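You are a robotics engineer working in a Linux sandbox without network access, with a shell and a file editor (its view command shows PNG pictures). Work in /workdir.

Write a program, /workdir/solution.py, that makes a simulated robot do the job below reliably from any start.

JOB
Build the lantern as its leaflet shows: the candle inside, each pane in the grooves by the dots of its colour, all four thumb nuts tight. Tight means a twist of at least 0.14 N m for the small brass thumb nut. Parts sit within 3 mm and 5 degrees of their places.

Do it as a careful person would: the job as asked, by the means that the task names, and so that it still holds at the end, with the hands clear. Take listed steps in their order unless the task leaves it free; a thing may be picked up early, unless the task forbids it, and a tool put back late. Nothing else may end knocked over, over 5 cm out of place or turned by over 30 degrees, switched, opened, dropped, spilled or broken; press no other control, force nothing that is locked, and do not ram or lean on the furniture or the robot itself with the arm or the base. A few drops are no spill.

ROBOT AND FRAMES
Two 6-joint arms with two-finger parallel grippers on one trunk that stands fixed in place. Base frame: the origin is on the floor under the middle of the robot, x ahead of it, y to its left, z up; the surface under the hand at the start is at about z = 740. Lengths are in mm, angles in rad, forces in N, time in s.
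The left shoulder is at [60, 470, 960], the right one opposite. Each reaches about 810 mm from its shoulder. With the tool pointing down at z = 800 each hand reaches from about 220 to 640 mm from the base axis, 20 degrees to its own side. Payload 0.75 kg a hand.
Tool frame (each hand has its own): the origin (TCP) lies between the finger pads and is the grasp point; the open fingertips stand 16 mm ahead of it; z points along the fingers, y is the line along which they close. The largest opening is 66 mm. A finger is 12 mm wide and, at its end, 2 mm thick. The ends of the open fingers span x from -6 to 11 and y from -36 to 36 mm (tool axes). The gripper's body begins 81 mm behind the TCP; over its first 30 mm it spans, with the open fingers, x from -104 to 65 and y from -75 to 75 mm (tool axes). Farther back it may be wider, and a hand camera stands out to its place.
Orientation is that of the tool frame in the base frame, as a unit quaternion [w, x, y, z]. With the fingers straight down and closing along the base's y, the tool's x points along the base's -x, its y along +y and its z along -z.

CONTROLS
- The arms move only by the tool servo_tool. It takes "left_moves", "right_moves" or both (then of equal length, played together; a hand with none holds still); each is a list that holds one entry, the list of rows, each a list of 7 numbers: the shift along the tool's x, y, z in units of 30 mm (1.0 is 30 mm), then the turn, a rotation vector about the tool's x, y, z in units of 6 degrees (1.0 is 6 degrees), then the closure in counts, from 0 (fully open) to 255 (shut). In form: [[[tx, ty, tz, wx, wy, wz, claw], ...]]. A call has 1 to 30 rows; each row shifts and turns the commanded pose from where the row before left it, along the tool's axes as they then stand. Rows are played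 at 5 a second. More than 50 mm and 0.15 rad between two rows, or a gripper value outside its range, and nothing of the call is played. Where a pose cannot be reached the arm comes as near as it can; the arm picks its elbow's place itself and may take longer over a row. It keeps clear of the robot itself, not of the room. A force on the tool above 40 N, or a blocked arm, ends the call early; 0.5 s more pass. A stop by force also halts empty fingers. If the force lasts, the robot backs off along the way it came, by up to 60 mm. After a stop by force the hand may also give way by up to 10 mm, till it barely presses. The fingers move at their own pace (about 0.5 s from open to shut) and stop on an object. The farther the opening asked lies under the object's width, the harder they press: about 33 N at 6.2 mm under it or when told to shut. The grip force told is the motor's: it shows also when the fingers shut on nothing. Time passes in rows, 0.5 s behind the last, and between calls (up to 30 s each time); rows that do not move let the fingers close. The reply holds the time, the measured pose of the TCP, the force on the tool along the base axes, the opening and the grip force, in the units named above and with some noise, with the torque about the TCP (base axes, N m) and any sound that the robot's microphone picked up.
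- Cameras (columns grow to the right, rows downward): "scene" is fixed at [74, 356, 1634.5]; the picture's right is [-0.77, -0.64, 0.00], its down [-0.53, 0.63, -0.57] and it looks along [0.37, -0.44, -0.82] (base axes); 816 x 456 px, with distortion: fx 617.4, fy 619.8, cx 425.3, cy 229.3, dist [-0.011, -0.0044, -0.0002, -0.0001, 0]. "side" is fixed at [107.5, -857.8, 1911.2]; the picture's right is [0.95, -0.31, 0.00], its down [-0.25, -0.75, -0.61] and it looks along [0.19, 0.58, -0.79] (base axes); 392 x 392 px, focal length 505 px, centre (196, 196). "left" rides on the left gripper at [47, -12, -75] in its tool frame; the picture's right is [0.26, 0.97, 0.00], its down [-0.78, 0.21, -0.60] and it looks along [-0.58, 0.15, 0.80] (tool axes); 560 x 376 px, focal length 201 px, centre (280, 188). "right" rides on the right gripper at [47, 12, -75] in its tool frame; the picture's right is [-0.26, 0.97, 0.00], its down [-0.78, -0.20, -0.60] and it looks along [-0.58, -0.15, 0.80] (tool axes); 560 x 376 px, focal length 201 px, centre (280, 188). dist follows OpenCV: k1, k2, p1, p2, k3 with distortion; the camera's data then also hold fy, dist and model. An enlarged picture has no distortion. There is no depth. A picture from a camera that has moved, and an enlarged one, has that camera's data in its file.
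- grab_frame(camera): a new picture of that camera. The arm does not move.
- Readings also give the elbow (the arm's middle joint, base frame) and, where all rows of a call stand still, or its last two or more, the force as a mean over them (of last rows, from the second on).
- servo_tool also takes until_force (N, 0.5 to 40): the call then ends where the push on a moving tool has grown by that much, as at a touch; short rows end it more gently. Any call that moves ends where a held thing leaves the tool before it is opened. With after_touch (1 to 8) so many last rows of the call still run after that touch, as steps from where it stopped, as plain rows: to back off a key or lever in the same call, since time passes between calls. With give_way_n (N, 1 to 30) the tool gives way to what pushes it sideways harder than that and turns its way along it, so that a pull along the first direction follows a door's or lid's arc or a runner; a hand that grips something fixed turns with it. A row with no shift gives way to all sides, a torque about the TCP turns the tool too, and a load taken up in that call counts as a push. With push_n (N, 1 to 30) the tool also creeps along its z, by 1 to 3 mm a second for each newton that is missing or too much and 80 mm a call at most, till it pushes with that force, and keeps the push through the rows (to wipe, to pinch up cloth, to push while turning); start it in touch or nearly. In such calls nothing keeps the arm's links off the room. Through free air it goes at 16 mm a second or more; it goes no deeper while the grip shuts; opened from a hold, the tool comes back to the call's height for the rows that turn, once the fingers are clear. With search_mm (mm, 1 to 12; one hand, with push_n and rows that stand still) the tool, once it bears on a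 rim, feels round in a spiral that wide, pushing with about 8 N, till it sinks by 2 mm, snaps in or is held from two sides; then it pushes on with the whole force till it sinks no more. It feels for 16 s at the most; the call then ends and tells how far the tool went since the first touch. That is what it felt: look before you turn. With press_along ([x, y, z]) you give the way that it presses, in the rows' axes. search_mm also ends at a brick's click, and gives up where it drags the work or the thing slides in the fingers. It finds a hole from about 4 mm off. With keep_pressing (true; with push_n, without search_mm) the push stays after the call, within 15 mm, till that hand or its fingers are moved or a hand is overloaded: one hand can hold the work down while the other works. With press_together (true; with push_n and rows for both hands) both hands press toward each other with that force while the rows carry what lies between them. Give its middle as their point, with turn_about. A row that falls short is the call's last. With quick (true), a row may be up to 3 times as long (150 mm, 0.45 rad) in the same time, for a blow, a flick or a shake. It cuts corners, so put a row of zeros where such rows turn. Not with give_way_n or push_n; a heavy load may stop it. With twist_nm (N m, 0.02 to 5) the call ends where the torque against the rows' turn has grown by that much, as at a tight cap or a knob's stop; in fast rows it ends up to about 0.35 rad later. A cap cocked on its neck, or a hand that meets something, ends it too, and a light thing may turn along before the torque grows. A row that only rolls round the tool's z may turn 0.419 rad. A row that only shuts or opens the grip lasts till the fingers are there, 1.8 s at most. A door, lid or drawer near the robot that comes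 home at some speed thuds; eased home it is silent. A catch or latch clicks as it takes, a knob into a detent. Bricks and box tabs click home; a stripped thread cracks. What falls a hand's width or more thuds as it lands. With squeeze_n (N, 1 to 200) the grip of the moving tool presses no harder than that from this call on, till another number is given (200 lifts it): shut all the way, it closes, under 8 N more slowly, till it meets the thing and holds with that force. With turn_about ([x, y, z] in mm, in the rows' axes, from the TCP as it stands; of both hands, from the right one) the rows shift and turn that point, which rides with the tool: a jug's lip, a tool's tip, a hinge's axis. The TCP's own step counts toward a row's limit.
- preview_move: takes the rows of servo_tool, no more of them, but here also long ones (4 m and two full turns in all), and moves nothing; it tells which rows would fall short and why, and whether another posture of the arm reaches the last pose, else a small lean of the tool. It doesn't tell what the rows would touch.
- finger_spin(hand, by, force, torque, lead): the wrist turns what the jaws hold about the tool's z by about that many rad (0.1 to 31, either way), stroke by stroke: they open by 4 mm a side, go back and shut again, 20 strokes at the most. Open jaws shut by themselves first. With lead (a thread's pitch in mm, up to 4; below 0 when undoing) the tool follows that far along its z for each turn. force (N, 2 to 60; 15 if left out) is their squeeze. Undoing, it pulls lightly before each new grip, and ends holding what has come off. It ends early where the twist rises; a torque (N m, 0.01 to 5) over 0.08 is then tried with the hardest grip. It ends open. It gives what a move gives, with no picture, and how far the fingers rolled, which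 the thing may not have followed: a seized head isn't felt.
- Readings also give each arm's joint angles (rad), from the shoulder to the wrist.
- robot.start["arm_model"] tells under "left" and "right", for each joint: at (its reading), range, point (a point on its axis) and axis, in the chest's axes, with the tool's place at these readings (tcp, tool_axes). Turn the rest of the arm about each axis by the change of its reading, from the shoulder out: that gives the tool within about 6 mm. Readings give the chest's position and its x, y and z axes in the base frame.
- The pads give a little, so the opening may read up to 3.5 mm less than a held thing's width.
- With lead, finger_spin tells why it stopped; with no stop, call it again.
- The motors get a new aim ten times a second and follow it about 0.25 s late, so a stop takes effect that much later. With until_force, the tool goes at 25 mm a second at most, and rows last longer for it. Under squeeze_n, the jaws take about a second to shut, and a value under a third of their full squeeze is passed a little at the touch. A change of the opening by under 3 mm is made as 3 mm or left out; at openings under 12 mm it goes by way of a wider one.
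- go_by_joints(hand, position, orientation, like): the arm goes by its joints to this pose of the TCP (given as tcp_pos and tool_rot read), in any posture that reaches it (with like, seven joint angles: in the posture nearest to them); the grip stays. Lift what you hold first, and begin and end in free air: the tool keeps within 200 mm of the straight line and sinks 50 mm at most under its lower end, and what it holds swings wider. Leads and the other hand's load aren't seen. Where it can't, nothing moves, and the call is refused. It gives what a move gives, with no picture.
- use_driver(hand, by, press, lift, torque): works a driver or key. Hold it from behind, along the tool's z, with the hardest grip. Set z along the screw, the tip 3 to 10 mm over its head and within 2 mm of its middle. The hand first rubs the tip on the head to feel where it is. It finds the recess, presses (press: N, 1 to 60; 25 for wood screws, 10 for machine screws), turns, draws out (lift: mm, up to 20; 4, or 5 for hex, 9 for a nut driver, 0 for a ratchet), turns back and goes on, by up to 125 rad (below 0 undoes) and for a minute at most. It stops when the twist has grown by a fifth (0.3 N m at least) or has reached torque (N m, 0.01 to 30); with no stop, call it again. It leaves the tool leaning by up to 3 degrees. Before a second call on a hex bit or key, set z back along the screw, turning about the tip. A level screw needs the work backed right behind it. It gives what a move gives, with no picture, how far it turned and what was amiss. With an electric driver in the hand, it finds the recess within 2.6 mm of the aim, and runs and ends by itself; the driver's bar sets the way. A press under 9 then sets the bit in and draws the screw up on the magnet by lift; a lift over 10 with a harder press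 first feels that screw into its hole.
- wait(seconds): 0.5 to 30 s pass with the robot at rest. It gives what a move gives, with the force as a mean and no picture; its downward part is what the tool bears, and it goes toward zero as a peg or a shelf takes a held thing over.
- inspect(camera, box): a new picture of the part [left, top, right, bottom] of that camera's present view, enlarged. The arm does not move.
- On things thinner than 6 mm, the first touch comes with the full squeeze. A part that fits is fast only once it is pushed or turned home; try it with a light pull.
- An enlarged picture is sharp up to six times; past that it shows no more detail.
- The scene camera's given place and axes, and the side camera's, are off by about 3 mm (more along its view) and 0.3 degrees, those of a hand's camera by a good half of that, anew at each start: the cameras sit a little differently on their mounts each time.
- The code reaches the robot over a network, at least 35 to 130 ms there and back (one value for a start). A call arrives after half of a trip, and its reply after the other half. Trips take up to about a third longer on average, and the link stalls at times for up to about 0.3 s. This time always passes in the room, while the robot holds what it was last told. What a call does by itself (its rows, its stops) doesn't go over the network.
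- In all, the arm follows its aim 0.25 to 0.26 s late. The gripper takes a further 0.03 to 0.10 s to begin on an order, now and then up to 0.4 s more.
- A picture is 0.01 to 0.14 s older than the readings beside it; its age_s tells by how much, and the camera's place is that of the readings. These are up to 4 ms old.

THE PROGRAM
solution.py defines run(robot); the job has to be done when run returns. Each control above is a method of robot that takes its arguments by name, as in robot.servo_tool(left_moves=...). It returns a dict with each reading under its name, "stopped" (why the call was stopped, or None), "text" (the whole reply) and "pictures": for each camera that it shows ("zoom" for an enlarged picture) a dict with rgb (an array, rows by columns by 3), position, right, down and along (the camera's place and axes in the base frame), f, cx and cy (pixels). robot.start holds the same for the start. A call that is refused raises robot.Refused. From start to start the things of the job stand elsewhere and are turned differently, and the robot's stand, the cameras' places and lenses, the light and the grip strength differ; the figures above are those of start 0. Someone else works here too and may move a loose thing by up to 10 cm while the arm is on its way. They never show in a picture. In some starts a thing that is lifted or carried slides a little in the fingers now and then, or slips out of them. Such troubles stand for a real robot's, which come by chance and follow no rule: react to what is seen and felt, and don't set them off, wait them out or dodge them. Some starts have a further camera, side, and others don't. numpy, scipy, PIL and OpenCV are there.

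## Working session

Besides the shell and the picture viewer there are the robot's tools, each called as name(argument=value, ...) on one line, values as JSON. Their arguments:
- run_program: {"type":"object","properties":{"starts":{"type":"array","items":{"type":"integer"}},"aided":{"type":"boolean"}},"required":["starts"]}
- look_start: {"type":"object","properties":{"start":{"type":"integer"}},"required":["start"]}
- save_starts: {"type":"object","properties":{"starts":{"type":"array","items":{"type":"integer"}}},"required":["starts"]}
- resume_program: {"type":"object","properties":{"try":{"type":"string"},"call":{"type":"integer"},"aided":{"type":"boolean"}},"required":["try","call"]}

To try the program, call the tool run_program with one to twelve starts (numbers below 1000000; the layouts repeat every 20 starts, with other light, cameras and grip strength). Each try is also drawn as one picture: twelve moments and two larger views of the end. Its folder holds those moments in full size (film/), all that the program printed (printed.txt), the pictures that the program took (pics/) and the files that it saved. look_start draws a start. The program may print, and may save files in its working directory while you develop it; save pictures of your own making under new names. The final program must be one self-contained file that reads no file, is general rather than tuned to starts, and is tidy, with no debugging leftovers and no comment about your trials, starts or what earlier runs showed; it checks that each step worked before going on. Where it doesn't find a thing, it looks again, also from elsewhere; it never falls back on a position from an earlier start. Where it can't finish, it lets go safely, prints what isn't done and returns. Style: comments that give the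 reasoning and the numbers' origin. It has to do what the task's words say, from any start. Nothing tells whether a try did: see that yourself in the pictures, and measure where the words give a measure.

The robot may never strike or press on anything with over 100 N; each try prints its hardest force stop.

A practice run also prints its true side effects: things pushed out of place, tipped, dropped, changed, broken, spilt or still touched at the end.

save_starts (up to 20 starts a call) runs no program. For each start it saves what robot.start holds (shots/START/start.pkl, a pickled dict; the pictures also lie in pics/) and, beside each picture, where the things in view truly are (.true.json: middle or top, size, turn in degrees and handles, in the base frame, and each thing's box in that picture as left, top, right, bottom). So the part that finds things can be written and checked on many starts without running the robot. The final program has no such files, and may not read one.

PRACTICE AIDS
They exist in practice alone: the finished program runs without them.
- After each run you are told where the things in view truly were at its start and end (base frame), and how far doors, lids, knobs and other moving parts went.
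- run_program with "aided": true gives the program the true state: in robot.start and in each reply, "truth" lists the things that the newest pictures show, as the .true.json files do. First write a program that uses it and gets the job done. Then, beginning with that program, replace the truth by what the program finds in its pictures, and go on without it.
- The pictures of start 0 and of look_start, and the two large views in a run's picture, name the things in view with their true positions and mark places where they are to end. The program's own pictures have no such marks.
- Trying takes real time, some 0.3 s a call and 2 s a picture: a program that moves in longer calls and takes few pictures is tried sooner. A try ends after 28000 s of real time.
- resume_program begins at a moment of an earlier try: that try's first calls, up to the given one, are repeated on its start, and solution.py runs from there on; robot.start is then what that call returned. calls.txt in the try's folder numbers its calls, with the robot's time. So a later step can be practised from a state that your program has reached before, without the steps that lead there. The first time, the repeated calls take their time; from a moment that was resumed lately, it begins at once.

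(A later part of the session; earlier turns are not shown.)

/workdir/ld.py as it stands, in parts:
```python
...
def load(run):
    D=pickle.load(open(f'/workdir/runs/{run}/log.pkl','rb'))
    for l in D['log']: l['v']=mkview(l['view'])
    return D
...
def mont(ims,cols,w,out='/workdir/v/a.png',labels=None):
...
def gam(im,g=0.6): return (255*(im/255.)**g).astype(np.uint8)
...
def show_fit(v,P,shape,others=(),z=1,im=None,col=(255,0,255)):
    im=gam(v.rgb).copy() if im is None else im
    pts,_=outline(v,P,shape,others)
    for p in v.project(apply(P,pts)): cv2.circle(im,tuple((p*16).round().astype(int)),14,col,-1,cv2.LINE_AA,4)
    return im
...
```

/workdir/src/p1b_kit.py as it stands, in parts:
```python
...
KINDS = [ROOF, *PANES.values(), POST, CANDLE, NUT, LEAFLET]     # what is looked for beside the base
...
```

```bash
cd /workdir && awk '/checkpoint 1[0-9]roof/{f=1} f' runs/025_start43/note.txt | cut -c1-200 | head -75
```

```text
[519|156] == checkpoint 13roof clock 808.2
[521|157] look_at_roof [353.8 -95.5 761.5  -0.1   0.1 -94.1] [20]
[522|158] look_at_base [352.9 -95.9 761.8  -0.1  -0.1 -94.1] [64, 26, 4, 4, 19, 64, 64, 27, 0, 3, 4, 3, 2, 28, 4, 0, 8, 0, 0]
[525|159] look_again nut [ 300.  -411.9] moved 0.2 [0.71]
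[527|159] trim [-1.4 -0.5 -2.4  0.1  0.1 -0. ] -> [ 0.7 -0.4  0.4  0.2 -0.4 -0. ] 1 True
[530|160] look_at_load nut at [-1.8 -0.2 13.1] foot [-1.8 -0.2 18.6] lean [ 0.3 -0.2] w 18.4 [0.81]
[533|161] look_at_roof [352.8 -96.4 761.9  -0.1  -0.3 -94.1] [13, 0, 0, 0, 0, 0, 0, 0, 0, 0, 0, 0, 0, 0, 0, 0, 0, 0, 0]
[534|162] look_at_load nut at [-2.2 -0.3 14. ] foot [-2.2 -0.3 19.5] lean [ 0.3 -0.2] w 18.4 [0.75]
[537|162] trim [-1.  -0.2 -3.1 -0.1 -0.1  0.2] -> [ 0.3  0.1  0.7  0.4 -0.4 -1.2] 2 True
[538|163] look_at_roof [352.7 -96.5 762.1  -0.1  -0.2 -94.1] [10, 0, 0, 0, 0, 0, 0, 0, 0, 0, 0, 0, 0, 0, 0, 0, 0, 0, 0]
[539|164] look_at_load nut at [-2.2 -0.3 14.2] foot [-2.3 -0.2 19.7] lean [ 0.3 -0.2] w 18.4 [0.77]
[539|164] trim [ 0.3 -0.1  0.5  0.2 -0.3 -1.1] -> [ 0.3 -0.1  0.5  0.2 -0.3 -1.1] 0 True
[539|164] height_over 13.5 off [ 0.6 -0.5 13.5 -0.2 -0.3  1.1] F [-3.7, -3.7, -3.6]
[540|164] height_over 4.7 off [ 0.5 -0.1  4.7  0.4  0.1  1.1] F [2.2, 4.7, 5.1]
[545|165] look_at_fitted nut off [ 0.2 -0.1  0.1] 0.69
[548|165] trim [-0.5  1.9 -5.1  0.7  0.   0. ] -> [-0.3 -0.7 -0.1 -0.2  0.4 -0.2] 3 True
[550|165] grip_nut_anew [403.  -52.7 879.7] in hand [-1.1 -0.  15. ] w 18.3 [0.69]
[554|166] look_at_fitted nut off [ 0.5 -0.5 -0.2] 0.73
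[555|166] grip_nut_anew [403.6 -53.2 878.8] in hand [-0.   0.4 14.6] w 18.4 [0.73]
[559|167] look_at_fitted nut off [ 0.2  0.5 -0.1] 0.71
[560|167] grip_nut_anew [403.8 -52.6 878.1] in hand [ 0.4 -0.1 17. ] w 18.6 [0.71]
[564|168] look_at_fitted nut off [-0.2  0.5 -0. ] 0.68
[565|168] grip_nut_anew [403.6 -52.1 877.4] in hand [ 0.3 -0.2 18.3] w 18.4 [0.68]
[569|169] look_at_fitted nut off [-0.   1.1  0.4] 0.74
[570|169] trim [-0.1  1.3 -2.4 -0.5  0.4  0. ] -> [-0.6 -0.4 -0.6 -0.9  0.9 -0. ] 1 True
[572|169] grip_nut_anew [403.5 -51.  877.2] in hand [-1.3 -0.1 17.9] w 18.1 [0.74]
[576|170] look_at_fitted nut off [ 0.3 -0.3 -0.5] 0.71
[577|170] grip_nut_anew [403.8 -51.3 876.1] in hand [-1.1  0.  19. ] w 18.6 [0.71]
[581|171] look_at_fitted nut off [ 0.1  0.4 -0.5] 0.72
[582|171] grip_nut_anew [404.  -50.9 875.5] in hand [-0.1 -0.2 19.7] w 18.8 [0.72]
[583|171] !! servo_tool ['stopped in row 13 (right hand): the torque grew by the amount asked; the commanded pose is now the measured one']
[586|172] look_at_fitted nut off [ 0.7 -0.7 -0.8] 0.73
[587|172] grip_nut_anew [404.6 -51.7 875.2] in hand [-0.9 -0.1 20.1] w 18.6 [0.73]
[592|172] twist 0.126 w 18.4 grip 31.9
[595|173] look_at_fitted nut off [-0.2 -0.4 -0.2] 0.72
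[596|173] grip_nut_anew [404.4 -52.1 875. ] in hand [-1.5  0.4 19.9] w 18.8 [0.72]
[601|173] twist 0.146 w 18.4 grip 32.2
[604|174] look_at_fitted nut off [0.3 0.2 0.5] 0.72
[605|174] grip_nut_anew [404.7 -51.9 875.5] in hand [-1.1  0.4 19.5] w 18.6 [0.72]
[610|174] twist 0.161 w 18.6 grip 32.0
[610|174] screw_down 0.161
[613|174] == checkpoint 14nut clock 951.9
[615|175] look_at_roof [354.2 -94.9 761.6  -0.1   0.1 -94.1] [19]
[616|176] look_at_base [354.9 -94.6 761.9  -0.1  -0.1 -94.1] [68, 16, 68, 68, 29, 7, 5, 16, 0, 0, 5, 0, 0, 30, 0, 0, 5, 0, 0]
[619|177] look_again nut [ 300.2 -251.8] moved 0.3 [0.71]
[621|177] trim [-1.8  0.1 -3.4 -0.3  0.4 -0.3] -> [-0.   0.9 -0.1  0.1  0.  -0.3] 1 True
[624|178] look_at_load nut at [-1.3 -0.4 13.8] foot [-1.3 -0.4 19.3] lean [0.1 0.1] w 18.4 [0.86]
[626|179] look_at_roof [354.6 -95.3 761.7  -0.2  -0.1 -94.1] [15, 0, 0, 0, 0, 0, 0, 0, 0, 0, 0, 0, 0, 0, 0, 0, 0, 0, 0]
[627|180] look_at_load nut at [-1.2 -0.4 13.8] foot [-1.2 -0.5 19.3] lean [0.1 0.1] w 18.4 [0.63]
[629|180] trim [-0.5  0.4 -0.8  0.3 -0.1 -0.2] -> [ 0.5  0.  -0.3  0.3 -0.2 -0.5] 1 True
[630|181] look_at_roof [354.8 -95.1 761.7  -0.1  -0.  -94.1] [15, 0, 0, 0, 0, 0, 0, 0, 0, 0, 0, 0, 0, 0, 0, 0, 0, 0, 0]
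[631|182] look_at_load nut at [-1.3 -0.5 14. ] foot [-1.3 -0.5 19.5] lean [0.1 0.1] w 18.4 [0.69]
[636|182] trim [ 0.7  0.2 -0.1  0.3 -0.1 -0.5] -> [ 0.2 -0.2 -0.2  0.  -0.1 -0.3] 5 True
[636|182] height_over 14.2 off [ 1.   0.2 14.2  0.  -0.6  0.3] F [0.3, 0.9, -1.9]
[637|182] height_over 3.9 off [0.1 0.2 3.9 0.1 0.4 0.1] F [-6.0, -7.9, 2.2]
[642|183] look_at_fitted nut off [-2.7 -1.9  0.1] 0.71
[644|183] trim [-2.6 -0.4 -4.7  0.4 -0.7 -0. ] -> [-0.7  0.3  0.1  0.6 -0.5 -0.1] 2 True
[646|183] grip_nut_anew [308.7 -46.5 879.4] in hand [ 0.1 -0.2 14.9] w 18.8 [0.71]
[650|184] look_at_fitted nut off [-0.5  0.   0.2] 0.77
[651|184] trim [-2.   0.9  0.2  0.5 -0.6 -0. ] -> [ 0.3 -0.6  0.3  0.6 -0.5 -0.3] 1 True
[653|184] grip_nut_anew [308.1 -46.5 879. ] in hand [-0.1  0.1 15.4] w 18.6 [0.77]
[657|185] look_at_fitted nut off [-0.5  0.2  0.3] 0.78
[658|185] grip_nut_anew [307.7 -46.4 878.6] in hand [ 0.1  0.2 15.9] w 18.3 [0.78]
[662|186] look_at_fitted nut off [-0.4 -0.1 -0.1] 0.75
[663|186] grip_nut_anew [307.2 -46.4 877.9] in hand [-0.9  0.  16.4] w 18.4 [0.75]
[667|187] look_at_fitted nut off [-0.7 -0.4 -0.3] 0.67
[668|187] grip_nut_anew [306.6 -46.9 876.9] in hand [-1.3  0.2 17.2] w 18.6 [0.67]
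[672|188] look_at_fitted nut off [-1.2  0.2 -0. ] 0.68
[674|188] trim [-3.   0.1  0.6  0.4 -0.8 -0. ] -> [-0.4  0.5  0.7  1.  -1.  -0.2] 2 True
[676|188] grip_nut_anew [305.4 -46.7 876.3] in hand [ 0.5 -0.  17.7] w 18.6 [0.68]
[680|189] look_at_fitted nut off [-0.5  0.5 -0.4] 0.72
[681|189] grip_nut_anew [304.8 -46.2 875.6] in hand [ 1.1  0.5 18.6] w 18.3 [0.72]
[682|189] !! servo_tool ['stopped in row 4 (right hand): the torque grew by the amount asked; the commanded pose is now the measured one']
[685|190] look_at_fitted nut off [-1.  -0.3 -0.1] 0.73
[686|190] grip_nut_anew [303.8 -46.6 875.9] in hand [ 0.1  0.3 18. ] w 18.8 [0.73]
```

```bash
cd /workdir && for s in 40 41 42 43 45 46 47; do echo "== $s"; grep -E "twist|screw_down" runs/025_start$s/note.txt | awk '{if($2=="twist") printf "%s(w%s,g%s) ",$3,$5,$7; else print "=> "$3}'; echo; done
```

```text
== 40
0.165(w18.9,g28.1) => 0.165
0.134(w18.5,g29.4) 0.162(w18.5,g29.0) => 0.162

== 41
0.108(w18.6,g23.7) 0.105(w18.6,g24.0) 0.099(w18.6,g24.3) 0.106(w18.6,g24.0) 0.113(w18.6,g24.4) 0.113(w18.6,g24.3) 0.101(w18.6,g24.1) 0.117(w18.5,g23.7) 0.135(w18.6,g23.9) 0.093(w17.9,g24.0) 0.151(w18.7,g24.1) 0.117(w17.9,g24.6) 0.144(w18.1,g23.5) 0.173(w18.8,g24.1) => 0.173
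0.147(w18.6,g24.5) 0.132(w18.6,g23.9) 0.135(w18.6,g23.7) 0.148(w18.6,g24.1) 0.123(w18.6,g23.9) 0.131(w18.6,g23.8) 0.115(w18.6,g23.8) 0.121(w18.6,g23.8) 0.151(w18.6,g23.8) => 0.151
0.136(w18.7,g24.3) 0.115(w18.7,g24.6) 0.149(w18.7,g23.7) => 0.149

== 42
0.143(w19.0,g27.7) 0.155(w19.0,g27.9) 0.180(w19.0,g27.8) => 0.180
0.228(w18.7,g28.3) => 0.228
0.128(w18.5,g28.2) 0.112(w18.5,g27.5) 0.129(w18.5,g27.9) 0.182(w18.5,g27.9) => 0.182
0.096(w18.5,g27.9) 0.116(w18.7,g27.7) 0.109(w18.7,g28.3) 0.155(w18.7,g27.8) 0.135(w18.5,g28.1) 0.176(w18.5,g28.1) => 0.176

== 43
0.126(w18.4,g31.9) 0.146(w18.4,g32.2) 0.161(w18.6,g32.0) => 0.161
0.133(w18.4,g32.5) 0.126(w18.4,g32.6) 0.138(w18.4,g31.7) 0.172(w18.4,g31.7) => 0.172
0.195(w18.6,g32.1) => 0.195
0.142(w18.4,g32.4) 0.162(w18.4,g32.4) => 0.162

== 45
=> 14nut
0.149(w18.5,g22.8) 0.096(w18.8,g23.3) 0.105(w18.5,g22.8) => 16nut
=> 18nut

== 46
0.107(w18.7,g22.0) 0.139(w19.1,g22.0) 0.160(w19.1,g22.1) => 0.160
0.091(w18.5,g21.7) 0.132(w18.7,g21.8) 0.100(w18.7,g21.8) 0.158(w18.5,g22.8) 0.098(w18.7,g22.2) 0.119(w18.7,g22.3) 0.119(w18.5,g21.8) 0.136(w18.7,g21.7) 0.123(w18.7,g22.8) 0.153(w18.5,g21.5) 0.143(w18.7,g21.3) 0.136(w18.7,g22.1) 0.143(w18.5,g22.3) 0.129(w18.7,g22.3) 0.146(w18.7,g22.4) => 0.146
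0.146(w18.7,g22.0) 0.157(w18.7,g22.4) 0.126(w18.7,g21.8) => 16nut

== 47
0.253(w18.5,g33.0) => 0.253
0.236(w18.5,g33.2) => 0.236
=> 18nut
```

```bash
cd /workdir && sed -n 352,390p runs/025_start40/note.txt | cut -c1-220
```

```text
[946|229] height_over -0.3 off [-1.4 -0.4 -0.3  0.1  0.2  0.1] F [0.9, -0.2, 3.6]
[947|229] height_over -0.4 off [-1.2 -0.6 -0.4 -0.2  0.2  0.2] F [3.0, -1.7, 8.5]
[948|229] height_over -0.5 off [-1.2 -0.6 -0.5 -0.2  0.1  0.1] F [-3.5, -2.8, 14.3]
[952|230] look_again nut [ 317.8 -397.2] moved 3.1 [0.88]
[955|231] look_again nut [ 316.6 -396.2] moved 1.6 [0.73]
[957|231] trim [-1.3 -1.2 -3.3 -0.2  0.2  0.2] -> [ 0.4  0.4  0.   0.4 -0.2  0.2] 1 True
[960|232] look_at_load nut at [-1.1 -1.  14.3] foot [-1.1 -1.  19.8] lean [ 0.2 -0.3] w 18.9 [0.8]
[962|233] look_at_roof [ 372.5 -101.1  761.6   -0.2    0.2  127.3] [18]
[963|234] look_at_load nut at [-1.  -1.  14.1] foot [-1.  -1.  19.6] lean [ 0.2 -0.3] w 18.9 [0.73]
[968|234] trim [ 2.5 -0.4 -0.2 -0.  -0.4 -0.4] -> [-0.   0.2 -0.9 -0.7 -0.3 -0.4] 4 True
[969|235] look_at_roof [ 372.5 -100.8  767.7   -0.2   -0.   127.4] [16, 0, 0, 0, 0, 16, 16, 0, 0, 0, 0, 0, 0, 0, 0, 0, 0, 0, 0]
[970|236] look_at_load nut at [-1.  -1.  14.1] foot [-1.  -1.  19.6] lean [ 0.2 -0.3] w 18.9 [0.8]
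[980|236] trim [-1.9 -2.7 -9.8 -1.2  0.5 -0.4] -> [-0.1  0.2 -0.7  0.6 -0.1  0.2] 9 True
[981|237] look_at_roof [ 371.2 -100.4  779.2   -0.3   -0.3  126.4] [13, 0, 0, 0, 0, 13, 13, 0, 0, 0, 0, 0, 0, 0, 0, 0, 0, 0, 0]
[982|238] look_at_load nut at [-2.9 -1.9 13.1] foot [-2.9 -1.8 18.6] lean [ 0.2 -0.3] w 18.9 [0.73]
[984|238] !! servo_tool ['stops so far: 1, the hardest at 43 N', 'stopped in row 2 (right hand): the force on the tool passed its limit at 43 N (the readings are from after the stop); the commanded pose is now the measur
[984|238] TROUBLE 19nut Trouble("the right arm's move ended early: stopped in row 2 (right hand): the force on the tool passed its limit at 43 N (the readings are from after the stop); the commanded pose is now the measu
[985|238] !! wait ['stops so far: 1, the hardest at 43 N']
[986|238] !! servo_tool ['stops so far: 1, the hardest at 43 N']
[987|238] !! go_by_joints ['stops so far: 1, the hardest at 43 N']
[988|238] !! servo_tool ['stops so far: 1, the hardest at 43 N']
[989|239] look_at_load nut at [-3.  -1.8 12. ] foot [-3.  -1.8 17.5] lean [ 0.2 -0.3] w 18.9 [0.61]
[990|239] !! servo_tool ['stops so far: 1, the hardest at 43 N']
[990|239] height_over -1.5 off [-3.9  1.7 -1.5  0.2  1.  -0.2] F [-6.3, -0.8, 4.3]
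[991|239] !! servo_tool ['stops so far: 1, the hardest at 43 N']
[991|239] height_over -2.5 off [-2.4  1.3 -2.5  0.1  0.7  0.3] F [-5.6, 1.4, 25.6]
[992|239] !! servo_tool ['stops so far: 1, the hardest at 43 N']
[992|239] height_over -2.5 off [-2.3  1.3 -2.5  0.1  0.6  0.4] F [-8.9, -0.1, 29.6]
[993|239] !! servo_tool ['stops so far: 1, the hardest at 43 N']
[994|239] !! servo_tool ['stops so far: 1, the hardest at 43 N']
[995|239] !! servo_tool ['stops so far: 1, the hardest at 43 N']
[996|240] look_again nut [ 315.5 -393.5] moved 2.8 [0.77]
[997|240] !! servo_tool ['stops so far: 1, the hardest at 43 N']
[998|241] look_at_roof [369.  -98.8 799.7   0.3  -1.5 126.7] [0, 0, 0, 0, 0, 17]
[999|242] look_at_base [ 364.6 -101.2  773.5    3.    -5.5  126.5] [57, 5, 5, 34, 57, 58, 0, 0, 5, 0, 10, 10, 3, 3, 0, 11, 2, 0, 0]
[1000|242] !! servo_tool ['stops so far: 1, the hardest at 43 N']
[1002|244] TROUBLE 20recover Trouble("the base isn't to be seen") recover search_base
[1003|244] !! wait ['stops so far: 1, the hardest at 43 N']
[1004|244] !! servo_tool ['stops so far: 1, the hardest at 43 N']
```

View /workdir/runs/025_start43/film.png

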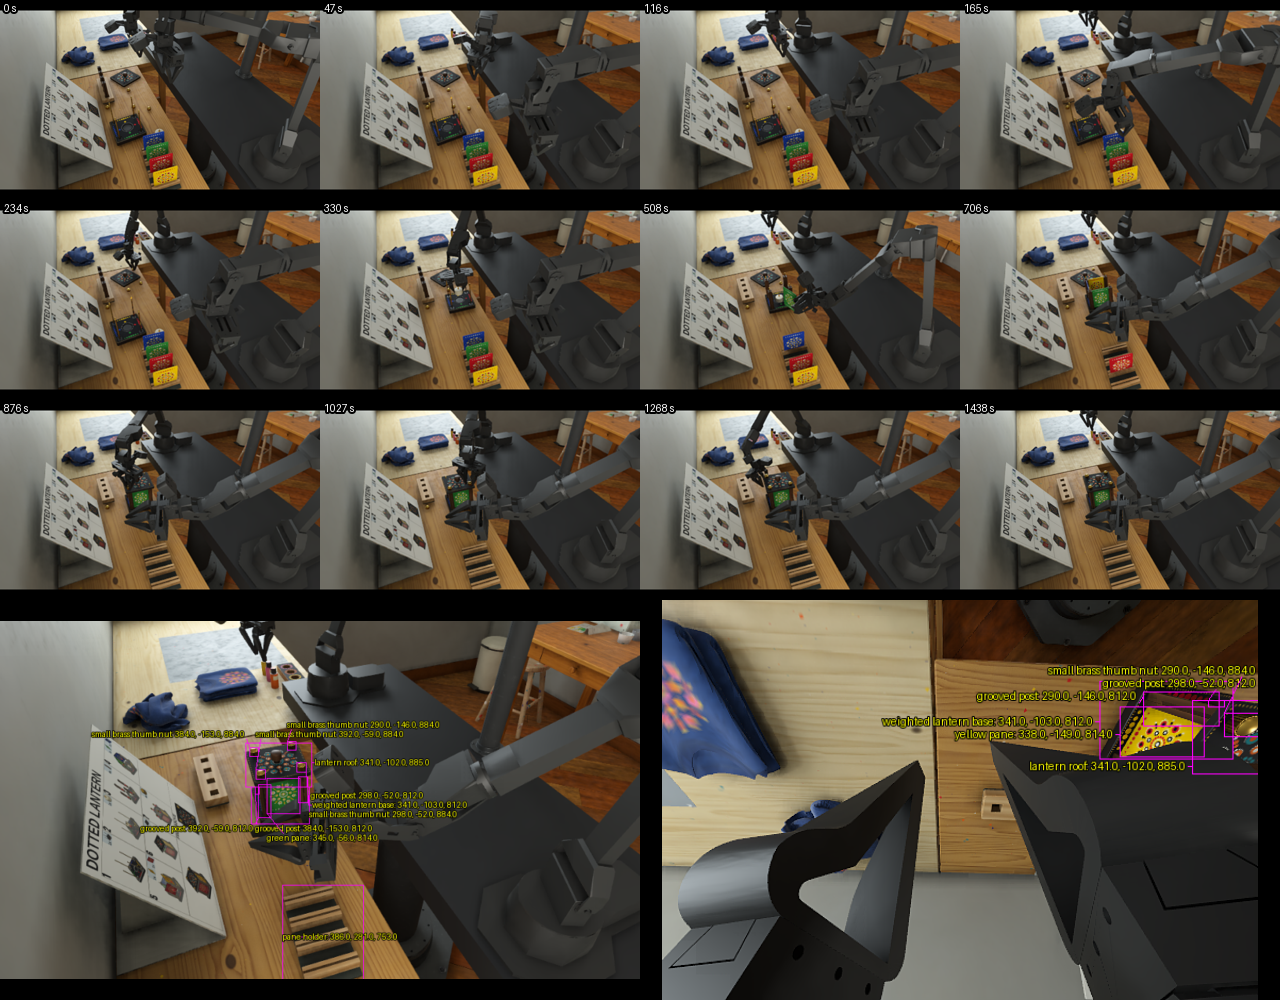

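```bash
cd /workdir && cat > t1.py <<'E'
from ld import *
D=load('025_start40'); L=D['log']
idx=[233,235,237,241,242,243,244,246]
mont([gam(L[i]['v'].rgb) for i in idx],4,380,labels=idx)
for i in idx:
    v=L[i]['v']; print(i,L[i]['call'],v.q,v.tool[:3,3],v.f)
E
python3 t1.py; sed -n 960,990p runs/025_start40/calls.txt | cut -c1-200
```

```text
233 962 [ 0.99  0.39  1.53  0.03  1.2  -0.79] [302.49 -94.41 910.81] 293.5
235 969 [ 0.98  0.39  1.56  0.04  1.15 -0.81] [304.72 -94.58 903.99] 291.5
237 981 [ 0.99  0.41  1.56  0.02  1.16 -0.78] [302.81 -97.51 893.22] 273.5
241 998 [ 1.15  0.22  1.56 -0.29  1.27  1.4 ] [286.22 -99.7  986.11] 623.9
242 999 [ 1.15  0.22  1.56 -0.29  1.27  1.4 ] [286.23 -99.6  986.12] 499.7
243 1001 [ 0.83 -0.1   1.76 -0.06  1.36  0.88] [ 301.05 -225.91 1037.21] 200.8
244 1002 [ 0.83 -0.1   1.76 -0.06  1.36  0.88] [ 301.04 -225.94 1037.01] 524.2
246 1006 [ 1.18 -0.06  1.9  -0.36  1.2   1.46] [ 255.21 -176.82  997.74] 580.7
960 1394.0 s inspect
961 1399.7 s servo_tool
962 1399.8 s inspect
963 1400.1 s inspect
964 1401.3 s servo_tool
965 1402.4 s servo_tool
966 1403.4 s servo_tool
967 1404.5 s servo_tool
968 1405.5 s servo_tool
969 1405.7 s inspect
970 1406.5 s inspect
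971 1407.7 s servo_tool
972 1408.8 s servo_tool
973 1409.8 s servo_tool
974 1410.8 s servo_tool
975 1411.9 s servo_tool
976 1412.9 s servo_tool
977 1414.0 s servo_tool
978 1415.0 s servo_tool
979 1416.1 s servo_tool
980 1417.1 s servo_tool
981 1417.3 s inspect
982 1418.0 s inspect
983 1420.0 s servo_tool
984 1421.1 s servo_tool
985 1422.2 s wait
986 1424.3 s servo_tool
987 1425.2 s go_by_joints
988 1430.8 s servo_tool
989 1431.0 s inspect
990 1433.0 s servo_tool
```

View /workdir/v/a.png

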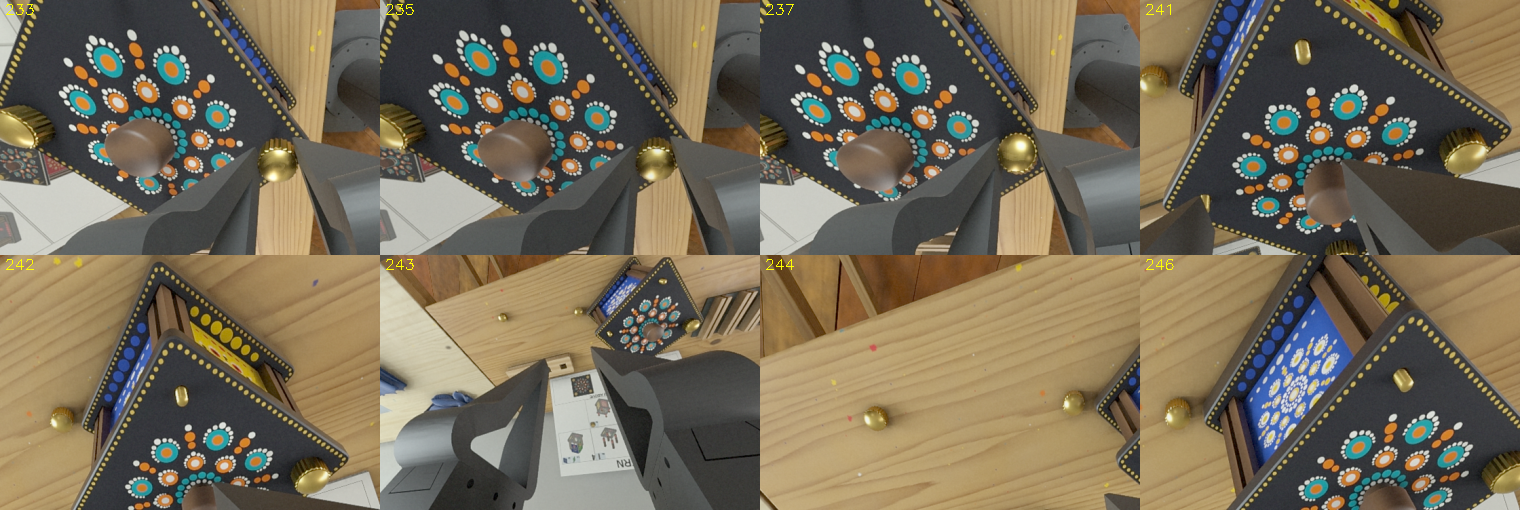

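```bash
cd /workdir && sed -n 440,468p runs/025_start41/note.txt | cut -c1-200
```

```text
[1097|243] twist 0.115 w 18.7 grip 24.6
[1100|244] look_at_fitted nut off [ 0.  -0.1 -0.1] 0.76
[1101|244] grip_nut_anew [ 387.  -173.5  875.6] in hand [-0.6 -0.1 18.2] w 18.7 [0.76]
[1106|244] twist 0.149 w 18.7 grip 23.7
[1109|245] look_at_fitted nut off [0.2 0.1 0.4] 0.74
[1110|245] grip_nut_anew [ 387.2 -173.5  876. ] in hand [ 0.1 -0.3 17.6] w 18.6 [0.74]
[1110|245] screw_down 0.149
[1113|245] == checkpoint 20nut clock 1498.0
[1116|246] look_at_roof [ 380.2 -106.9  761.6    0.1    0.1   50.8] [20]
[1117|247] look_at_base [ 380.6 -106.8  761.6    0.1    0.1   50.8] [51, 10, 4, 4, 6, 0, 0, 7, 0, 0, 3, 0, 0, 6, 0, 2, 5, 0, 3]
[1117|247] plan_ferry nut [ 460. -186.] right 23 [ 300. -444.]
[1120|248] look_again nut [ 460.1 -186.6] moved 0.4 [0.67]
[1125|248] trim [-0.5  0.5 -1.6  0.2  0.1  0. ] -> [-0.1 -0.6 -0.2  0.2  0.1  0.8] 4 True
[1128|249] look_at_load nut at [-3.8 -0.7 19.2] foot [-5.9 -0.7 24.3] lean [22.8  0. ] w 18.6 [0.65]
[1130|250] look_at_load nut at [-4.6 -1.3 20. ] foot [-6.7 -1.3 25.1] lean [22.8  0. ] w 18.6 [0.84]
[1131|250] height_over 2.4 off [-1.7  0.5  2.4 -0.   0.2 -0.1] F [-7.4, 0.1, 4.6]
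[1132|250] height_over 1.4 off [-1.3  0.4  1.4 -0.   0.3 -0.1] F [-7.7, 0.6, 4.6]
[1133|250] height_over -1.0 off [ 0.2  0.4 -1.  -0.  -0.1  0. ] F [-1.6, -0.7, 3.3]
[1134|250] height_over -3.2 off [-1.5 -0.  -3.2 -0.1  0.3  0.1] F [-6.7, -1.3, 2.9]
[1135|250] height_over -3.1 off [ 0.6  0.1 -3.1 -0.1  0.1  0. ] F [-6.2, -1.3, 2.4]
[1136|250] height_over -4.6 off [ 1.1  0.5 -4.6 -0.  -0.1  0. ] F [0.5, 0.7, 3.4]
[1137|250] height_over -6.1 off [ 1.3  0.3 -6.1  0.1 -0.2 -0. ] F [3.1, -0.5, 5.9]
[1137|250] TROUBLE 21nut Trouble('nothing bears the nut at [ 300. -445.]') advance set_nut start_nut take_small ferry put_down stand_on
[1141|251] look_at_load nut at [-4.9 -1.2 20.5] foot [-7.  -1.2 25.6] lean [22.8  0. ] w 18.6 [0.68]
[1142|251] height_over 0.4 off [ 0.7 -0.2  0.4 -0.2  0.1  0.1] F [-1.4, -0.5, 4.1]
[1143|251] height_over -4.0 off [ 1.5  0.8 -4.   0.1 -0.1 -0.2] F [-2.2, -2.0, 2.1]
[1144|251] height_over -7.0 off [ 1.3  0.3 -7.  -0.2 -0.1 -0.2] F [-12.4, -6.7, 3.6]
[1144|251] TROUBLE 22recover Trouble('nothing bears the nut at [ 460. -187.]') recover set_aside put_down stand_on
[1148|252] look_at_load nut at [-5.  -1.3 20.7] foot [-7.1 -1.3 25.7] lean [22.8  0. ] w 18.6 [0.74]
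```

```bash
cd /workdir && sed -n 180,254p runs/025_start44/note.txt | grep -v "stops so far: 1, the hardest at 40 N'\]" | cut -c1-200
```

```text
[465|138] height_over 1.6 off [-1.5  1.2  1.6  0.2  0.4  0. ] F [2.8, 1.4, 4.0]
[466|138] height_over 0.9 off [-2.4  1.5  0.9  0.3  0.6  0. ] F [5.0, 4.4, 10.6]
[470|139] look_at_fitted blue pane off [ 0.   0.2 -0.4] 0.61
[470|139] == checkpoint 10blue clock 732.7
[474|140] look_again yellow pane [426.  359.2] moved 0.4 [0.9]
[476|140] trim [ 1.7  2.  -0.8 -0.  -0.2  0.3] -> [ 0.2 -0.6  0.   0.1 -0.4 -0. ] 1 True
[479|141] look_at_load yellow pane at [-29.2  -0.2  25.1] foot [58.1 -0.2 57.3] lean [-69.7  -0. ] w 2.0 [0.97]
[479|141] plan_hand_over [437.8  46.2 800.5  14.6  -2.8 -52.5] [ 10.   0. 139.   0. 180.   0.] [ 10.   0.  93.   0. 180.   0.]
[481|142] look_at_load yellow pane at [-29.1   0.1  23.7] foot [57.5 -0.1 57.5] lean [-68.7   0.5] w 2.0 [0.94]
[494|143] trim [ -4.1  -4.8 -18.3  -1.5   1.4   0.1] -> [ 0.1  0.6  1.  -0.6  0.  -0.1] 9 True
[498|144] look_at_load yellow pane at [10.5  0.5  4.4] foot [ 7.9 -0.6 97.3] lean [1.6 0.7] w 2.0 [0.54]
[502|145] look_at_base [ 386.7 -123.2  761.7   -0.1   -0.1 -105.7] [86]
[503|146] look_at_load yellow pane at [9.1 0.7 5.4] foot [ 9.   0.1 98.4] lean [0.  0.4] w 2.0 [0.59]
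[512|146] trim [ 3.9  6.8 -1.7  1.8  0.6  0.1] -> [ 0.3  0.4 -0.3 -0.   0.3 -0.2] 9 True
[513|147] look_at_base [ 386.8 -123.5  761.6   -0.1   -0.1 -105.6] [81]
[514|148] look_at_load yellow pane at [8.8 1.2 5.7] foot [10.6  5.5 98.6] lean [-1.1 -2.7] w 2.2 [0.61]
[525|148] trim [ 0.5  6.9 -0.1  3.2  0.5 -0.4] -> [-0.5 -0.4  0.1 -0.4  0.6 -0.1] 11 True
[526|149] look_at_base [ 387.  -123.4  761.6   -0.1   -0.  -105.6] [67, 6, 0, 0, 16, 10, 10, 6, 0, 0, 4, 0, 0, 16, 0, 0, 10, 0, 0]
[527|150] look_at_load yellow pane at [10.   1.4  6. ] foot [12.8  7.6 98.8] lean [-1.7 -3.8] w 2.2 [0.52]
[538|150] trim [-2.4  3.   0.5  0.9  1.  -1. ] -> [-0.4  0.3  1.1  0.3  0.6 -0.1] 11 True
[538|150] height_over 108.9 off [ -1.   -0.8 108.9  -0.5   1.1   0.2] F [0.9, 1.4, 5.1]
[539|150] height_over 96.4 off [ 3.3  0.1 96.4  1.   0.1  0.2] F [-5.6, -1.2, 10.6]
[540|150] !! servo_tool ['stops so far: 1, the hardest at 40 N', 'stopped in row 7 (right hand): the force on the tool passed its limit at 40 N (the readings are from after the stop); the commanded po
[540|150] TROUBLE 11yellow Trouble("the right arm's move ended early: stopped in row 7 (right hand): the force on the tool passed its limit at 40 N (the readings are from after the stop); the commande
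[545|151] look_at_base [ 394.2 -130.4  761.7    0.     0.   -95.8] [0, 0, 5, 0, 0, 0, 0, 0, 51, 5, 0, 0, 0, 0, 0, 0, 0, 0, 0]
[547|152] look_at_base [ 394.2 -130.   761.6   -0.1   -0.1  -95.7] [48, 0, 0, 0, 0, 4, 4, 0, 0, 0, 4, 0, 0, 0, 0, 0, 4, 0, 0]
[548|153] look_at_load yellow pane at [12.7 -0.3 -3.7] foot [17.1 -0.9 89.2] lean [-2.7  0.4] w 2.0 [0.31, 0.65]
[552|153] trim [ 3.1 -2.7 -4.5 -0.4 -0.1 -0.3] -> [-0.6  0.1  1.3 -0.1 -0.4 -0.4] 3 True
[553|154] look_at_base [ 394.2 -130.3  761.8   -0.1   -0.1  -95.7] [60, 0, 3, 3, 14, 0, 0, 0, 0, 0, 3, 0, 0, 14, 0, 0, 9, 0, 0]
[554|155] look_at_load yellow pane at [10.5 -0.4 -3.2] foot [12.9 -3.3 89.7] lean [-1.5  1.8] w 2.2 [0.59]
[558|155] trim [ 3.2 -1.3  2.  -1.6 -1.7 -0.7] -> [ 0.5  0.2  0.4 -0.5 -0.2 -0.2] 4 True
[559|156] look_at_base [ 394.4 -130.5  761.9   -0.1   -0.1  -95.8] [70, 13, 0, 0, 16, 4, 4, 13, 0, 0, 4, 0, 0, 16, 0, 0, 4, 0, 0]
[560|157] look_at_load yellow pane at [ 9.5 -0.7 -3.4] foot [ 4.7 -5.3 89.4] lean [3.  2.9] w 2.2 [0.61]
[562|157] trim [ 8.6 -1.2 -0.4 -1.9 -4.6  0.4] -> [ 0.  -0.1  0.  -0.4 -0.3 -0. ] 2 True
[563|158] look_at_base [ 394.4 -130.4  761.5   -0.1   -0.2  -95.8] [75]
[564|159] look_at_load yellow pane at [ 7.8 -0.4 -0.7] foot [-1.7 -7.1 91.5] lean [5.9 4.2] w 2.5 [0.67]
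[572|159] trim [ 5.6 -0.9  2.4 -2.  -3.1 -1.2] -> [ 0.5  0.2 -0.6  0.3 -0.2 -0.1] 8 True
[572|159] height_over 110.7 off [ -0.4  -0.5 110.7  -0.3   0.4   0.1] F [-5.1, -6.2, -5.2]
[573|159] height_over 88.6 off [ 1.8  4.6 88.6  2.2 -1.2  0.2] F [-4.5, -3.8, 1.0]
[574|159] trim [-0.4  1.1  1.   0.4  0.1  0.7] -> [-0.4  1.1  1.   0.4  0.1  0.7] 0 True
[574|159] height_over 11.1 off [-0.7  1.7 11.   0.3  0.1 -0.7] F [-2.9, -0.1, 12.0]
[575|159] height_over 9.7 off [-1.6 -1.   9.7 -0.3  0.4 -1.3] F [-4.8, -2.6, 29.3]
[576|159] height_over 9.9 off [-1.  -0.9  9.9 -0.3  0.4 -1.3] F [-7.0, -3.4, 14.2]
[577|159] height_over 9.9 off [-0.9 -1.4  9.9 -0.4  0.4 -1.3] F [-1.3, -1.5, 20.6]
[578|159] TROUBLE 13yellow Trouble('the yellow pane stands 10 mm too high') advance set_pane set_in
```

```bash
cd /workdir && cat > t1.py <<'E'
from ld import *
def fitim(l,k=-1):
    v=l['v']; n,pose,spread,pivot,r=l['fits'][k]; kind={x.name:x for x in KINDS}[n]
    im=show_fit(v,pose,kind,col=(0,255,0)); return show_fit(v,r[0],kind,im=im)
if __name__=='__main__':
    D=load('025_start41'); L=D['log']; ims=[fitim(L[i]) for i in (249,250)]
    D=load('025_start44'); L=D['log']; ims+=[fitim(L[i]) for i in (143,144,146,148,150,153,157)]
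    mont(ims,3,500,labels=[249,250,143,144,146,148,150,153,157])
E
python3 t1.py; sed -n 478,500p runs/025_start44/calls.txt | tr '\n' ';'
```

```text
478 751.0 s servo_tool;479 751.2 s inspect;480 757.5 s servo_tool;481 757.6 s inspect;482 758.8 s servo_tool;483 763.1 s servo_tool;484 763.2 s inspect;485 765.5 s servo_tool;486 766.5 s servo_tool;487 767.5 s servo_tool;488 768.6 s servo_tool;489 769.6 s servo_tool;490 770.7 s servo_tool;491 771.7 s servo_tool;492 772.8 s servo_tool;493 773.8 s servo_tool;494 774.8 s servo_tool;495 776.1 s servo_tool;496 777.3 s servo_tool;497 779.8 s servo_tool;498 779.9 s inspect;499 782.5 s servo_tool;500 789.4 s servo_tool;
```

View /workdir/v/a.png

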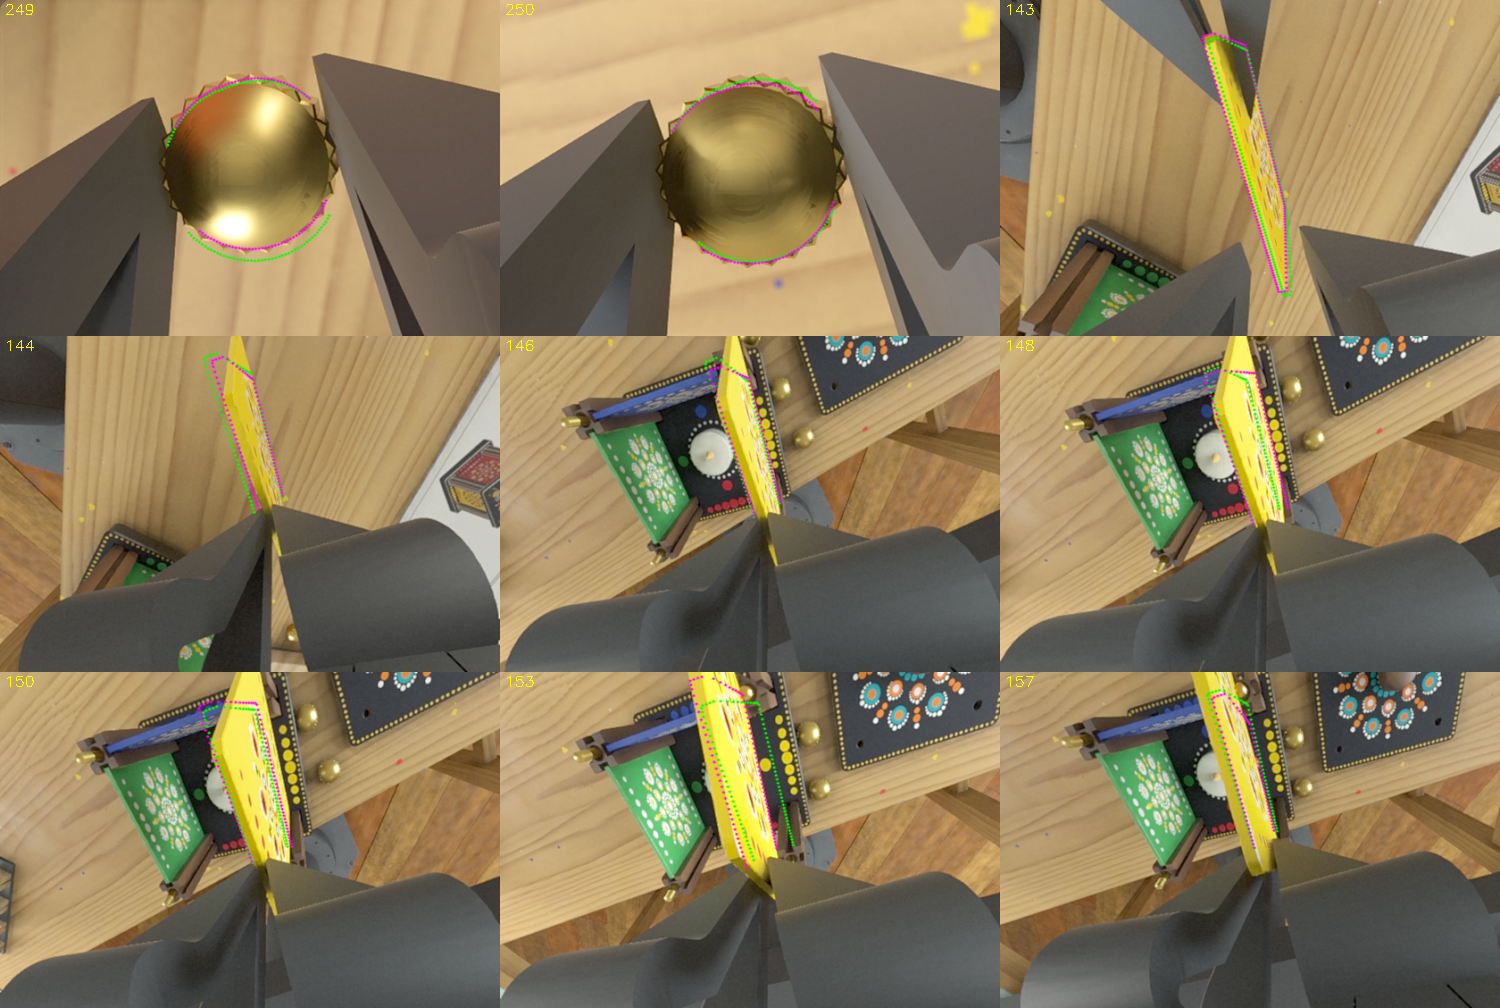

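```bash
cd /workdir && sed -n 252,326p runs/025_start45/note.txt | cut -c1-170
```

```text
[542|172] height_over 7.5 off [ 0.  -2.3  7.5 -0.4  0.3  0.8] F [-4.0, -3.7, 9.3]
[544|173] look_at_roof [ 397.7 -134.5  761.6   -0.2   -0.1   -5. ] [14, 0, 0, 0, 0, 14, 14, 0, 0, 0, 0, 0, 0, 0, 0, 0, 0, 0, 0]
[545|174] look_at_load nut at [-1.8 -0.  13.9] foot [-1.8 -0.  19.4] lean [0.1 0.1] w 18.8 [0.82]
[552|174] trim [-2.4  1.5 -6.6  0.5 -0.2 -0.7] -> [ 0.2  0.2 -0.4  0.2 -0.3  1.5] 7 True
[553|175] look_at_roof [ 397.4 -133.7  761.3    0.1    0.1   -5. ] [14, 0, 0, 0, 0, 0, 0, 0, 0, 0, 0, 0, 0, 0, 0, 0, 0, 0, 0]
[554|176] look_at_load nut at [-1.8 -0.  13.9] foot [-1.8 -0.  19.4] lean [0.1 0.1] w 18.8 [0.82]
[559|176] trim [-1.1  0.8 -0.8  0.6 -0.   1.5] -> [ 0.3  0.5 -0.5  0.5 -0.3  0.9] 5 True
[559|176] height_over 14.5 off [ 1.3 -0.3 14.5 -0.2  0.1 -0.9] F [3.0, 2.6, 0.9]
[560|176] height_over 3.9 off [ 1.4  0.3  3.9  0.5  0.7 -0.9] F [-6.4, -6.2, 1.4]
[565|177] look_at_fitted nut off [ 0.3 -0.6  0.8] 0.70
[570|177] trim [ 0.3 -0.7 -2.5  0.9 -0.3  0. ] -> [-0.2  0.6 -0.5  0.7 -0.3  0.4] 5 True
[572|177] grip_nut_anew [448.8 -91.8 879.6] in hand [ 0.4 -0.2 15.3] w 18.5 [0.7]
[576|178] look_at_fitted nut off [ 1.4 -0.9 -0.3] 0.72
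[577|178] grip_nut_anew [450.2 -92.6 878.7] in hand [ 1.   0.3 16.6] w 18.8 [0.72]
[581|179] look_at_fitted nut off [ 0.9 -0.3 -0.1] 0.76
[585|179] trim [ 1.3 -1.2 -1.   0.6 -0.1  0. ] -> [ 0.1  0.2  0.3  0.4 -0.1 -0.1] 4 True
[587|179] grip_nut_anew [451.1 -93.  878. ] in hand [ 0.2  0.2 16.6] w 19.0 [0.76]
[591|180] look_at_fitted nut off [-0.  -0.2 -0. ] 0.80
[592|180] grip_nut_anew [451.1 -93.2 877.3] in hand [-0.6  0.4 17.4] w 18.8 [0.8]
[596|181] look_at_fitted nut off [ 0.5 -0.5  0.1] 0.77
[597|181] grip_nut_anew [451.6 -93.6 876.8] in hand [-0.2  0.5 18.1] w 18.5 [0.77]
[601|182] look_at_fitted nut off [0.5 0.6 0.1] 0.69
[602|182] grip_nut_anew [452.1 -93.1 876.2] in hand [ 1.3  0.3 19.7] w 18.8 [0.69]
[606|183] look_at_fitted nut off [ 0.2 -0.3 -0.8] 0.70
[612|183] trim [-0.4 -1.5 -1.7  0.2  0.3 -0. ] -> [-0.1 -0.3 -0.5 -0.1  0.2  0.2] 6 True
[614|183] grip_nut_anew [452.4 -93.3 875.2] in hand [-0.5  0.3 20. ] w 18.8 [0.7]
[615|183] !! servo_tool ['stopped in row 5 (right hand): the held thing left the tool; the commanded pose is now the measured one']
[618|184] look_at_fitted nut off [-0.2  7.2  0.6] 0.45
[633|184] trim [  0.4  -3.2 -11.2  -1.    1.1  -0.3] -> [-0.4  0.1 -0.4 -1.3  1.4  0. ] 14 False
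[635|184] TROUBLE 14nut Trouble('the fingers missed the nut on its rod') advance set_nut screw_down grip_nut_anew
[641|185] look_at_roof [ 395.6 -134.8  761.5   -0.1    0.2   -1. ] [21]
[642|186] look_at_base [ 395.6 -134.1  761.7   -0.3    0.2   -0.8] [71, 5, 0, 0, 3, 6, 30, 5, 5, 2, 14, 2, 0, 13, 0, 0, 30, 0, 0]
[644|187] look_at_roof [ 395.6 -134.8  761.7   -0.2    0.2   -0.7] [21]
[645|188] look_at_base [ 395.8 -134.5  761.9   -0.3    0.1   -0.7] [69, 7, 0, 0, 11, 5, 8, 20, 0, 0, 11, 0, 0, 11, 0, 0, 8, 0, 2]
[648|189] look_at_fitted nut off [ 0.  -3.  -0.3] 0.54
[651|190] look_at_fitted nut off [-4.2 -1.7 -1.4] 0.70
[656|190] trim [-0.8  0.4  2.1  0.3 -0.2 -0. ] -> [-0.3 -0.   0.8  0.3 -0.3  0. ] 4 True
[658|190] grip_nut_anew [443.1 -87.9 874.9] in hand [-0.2  0.  18.6] w 19.0 [0.7]
[659|190] !! servo_tool ['stopped in row 2 (right hand): the torque grew by the amount asked; the commanded pose is now the measured one']
[662|191] look_at_fitted nut off [-0.2 -0.1 -0.6] 0.78
[663|191] grip_nut_anew [442.9 -88.  875.4] in hand [-0.4  0.  18.2] w 18.8 [0.78]
[668|191] twist 0.149 w 18.5 grip 22.8
[671|192] look_at_fitted nut off [0.5 0.5 0.2] 0.74
[673|192] trim [-0.7 -0.6  2.2  0.4 -0.   0. ] -> [-0.3 -0.1 -0.3  0.3 -0.2 -0.4] 2 True
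[675|192] grip_nut_anew [443.3 -87.5 875.6] in hand [-0.1 -0.1 19.6] w 19.0 [0.74]
[680|192] twist 0.096 w 18.8 grip 23.3
[683|193] look_at_fitted nut off [-0.3 -0.2 -0. ] 0.74
[685|193] trim [-1.1 -1.3 -2.1  0.2  0.1 -0. ] -> [ 0.2 -0.3 -0.8  0.1 -0.1 -0.7] 2 True
[687|193] grip_nut_anew [443.1 -87.7 875.5] in hand [-0.   0.3 20.2] w 19.0 [0.74]
[692|193] twist 0.105 w 18.5 grip 22.8
[695|194] look_at_fitted nut off [ 0.   0.1 -0.4] 0.76
[697|194] trim [-1.1 -0.8 -2.   0.1  0.3 -0. ] -> [-0.2 -0.2 -0.8 -0.1  0.2 -0.4] 2 True
[699|194] grip_nut_anew [443.1 -87.6 875.2] in hand [-0.4  0.2 20.5] w 19.0 [0.76]
[700|194] !! servo_tool ['stopped in row 6 (right hand): the held thing left the tool; the commanded pose is now the measured one']
[703|195] look_at_fitted nut off [-1.7  0.4  2. ] 0.22
[704|196] look_at_fitted nut off [1.3 0.1 9. ] 0.31
[704|196] TROUBLE 16nut Trouble("the nut doesn't show on its rod") advance set_nut screw_down grip_nut_anew
[710|197] look_at_roof [ 388.9 -133.1  761.5   -0.2    0.2    5.7] [18]
[711|198] look_at_base [ 389.4 -132.8  761.7   -0.2    0.2    5.8] [74, 12, 0, 2, 3, 4, 29, 12, 0, 0, 13, 13, 0, 9, 0, 0, 29, 0, 0]
[713|199] look_at_roof [ 388.9 -132.8  761.6   -0.1    0.2    5.9] [20]
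[714|200] look_at_base [ 389.3 -132.5  761.9   -0.2    0.1    5.8] [72, 5, 0, 0, 9, 5, 9, 26, 0, 0, 10, 0, 0, 9, 0, 0, 9, 0, 0]
[717|201] look_at_fitted nut off [ 0.8 -0.4 -1.7] 0.65
[720|202] look_at_fitted nut off [-2.2 -0.9 -1.9] 0.44
[724|202] trim [-0.6 -0.1 -3.8  0.  -0.  -0.3] -> [ 0.   0.4 -0.1  0.  -0.   0.1] 3 True
[726|202] grip_nut_anew [429.8 -82.1 872.4] in hand [-0.2  0.1 21.7] w 19.0 [0.44]
[727|202] !! servo_tool ['stopped in row 3 (right hand): the torque grew by the amount asked; the commanded pose is now the measured one']
[730|203] look_at_fitted nut off [1.4 3.3 0.4] 0.33
[731|204] look_at_fitted nut off [-1.1  3.5 -3.5] 0.36
[731|204] TROUBLE 18nut Trouble("the nut doesn't show on its rod") advance set_nut screw_down grip_nut_anew
[737|205] look_at_roof [ 389.  -133.2  761.8   -0.1    0.2    5.8] [20]
[738|206] look_at_base [ 389.2 -133.   761.9   -0.3    0.1    5.8] [74, 7, 0, 0, 12, 5, 14, 23, 0, 0, 7, 0, 0, 12, 0, 0, 14, 0, 0]
[740|207] look_at_roof [ 388.7 -133.2  761.7   -0.1    0.2    5.9] [20]
[741|208] look_at_base [ 389.2 -133.   761.9   -0.5    0.1    5.8] [72, 9, 0, 0, 11, 28, 7, 19, 0, 0, 9, 4, 0, 11, 0, 0, 7, 0, 0]
[744|209] look_at_fitted nut off [ 5.5  3.8 -0.8] 0.41
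[747|210] look_at_fitted nut off [-5.1 -6.8  1.2] 0.33
```

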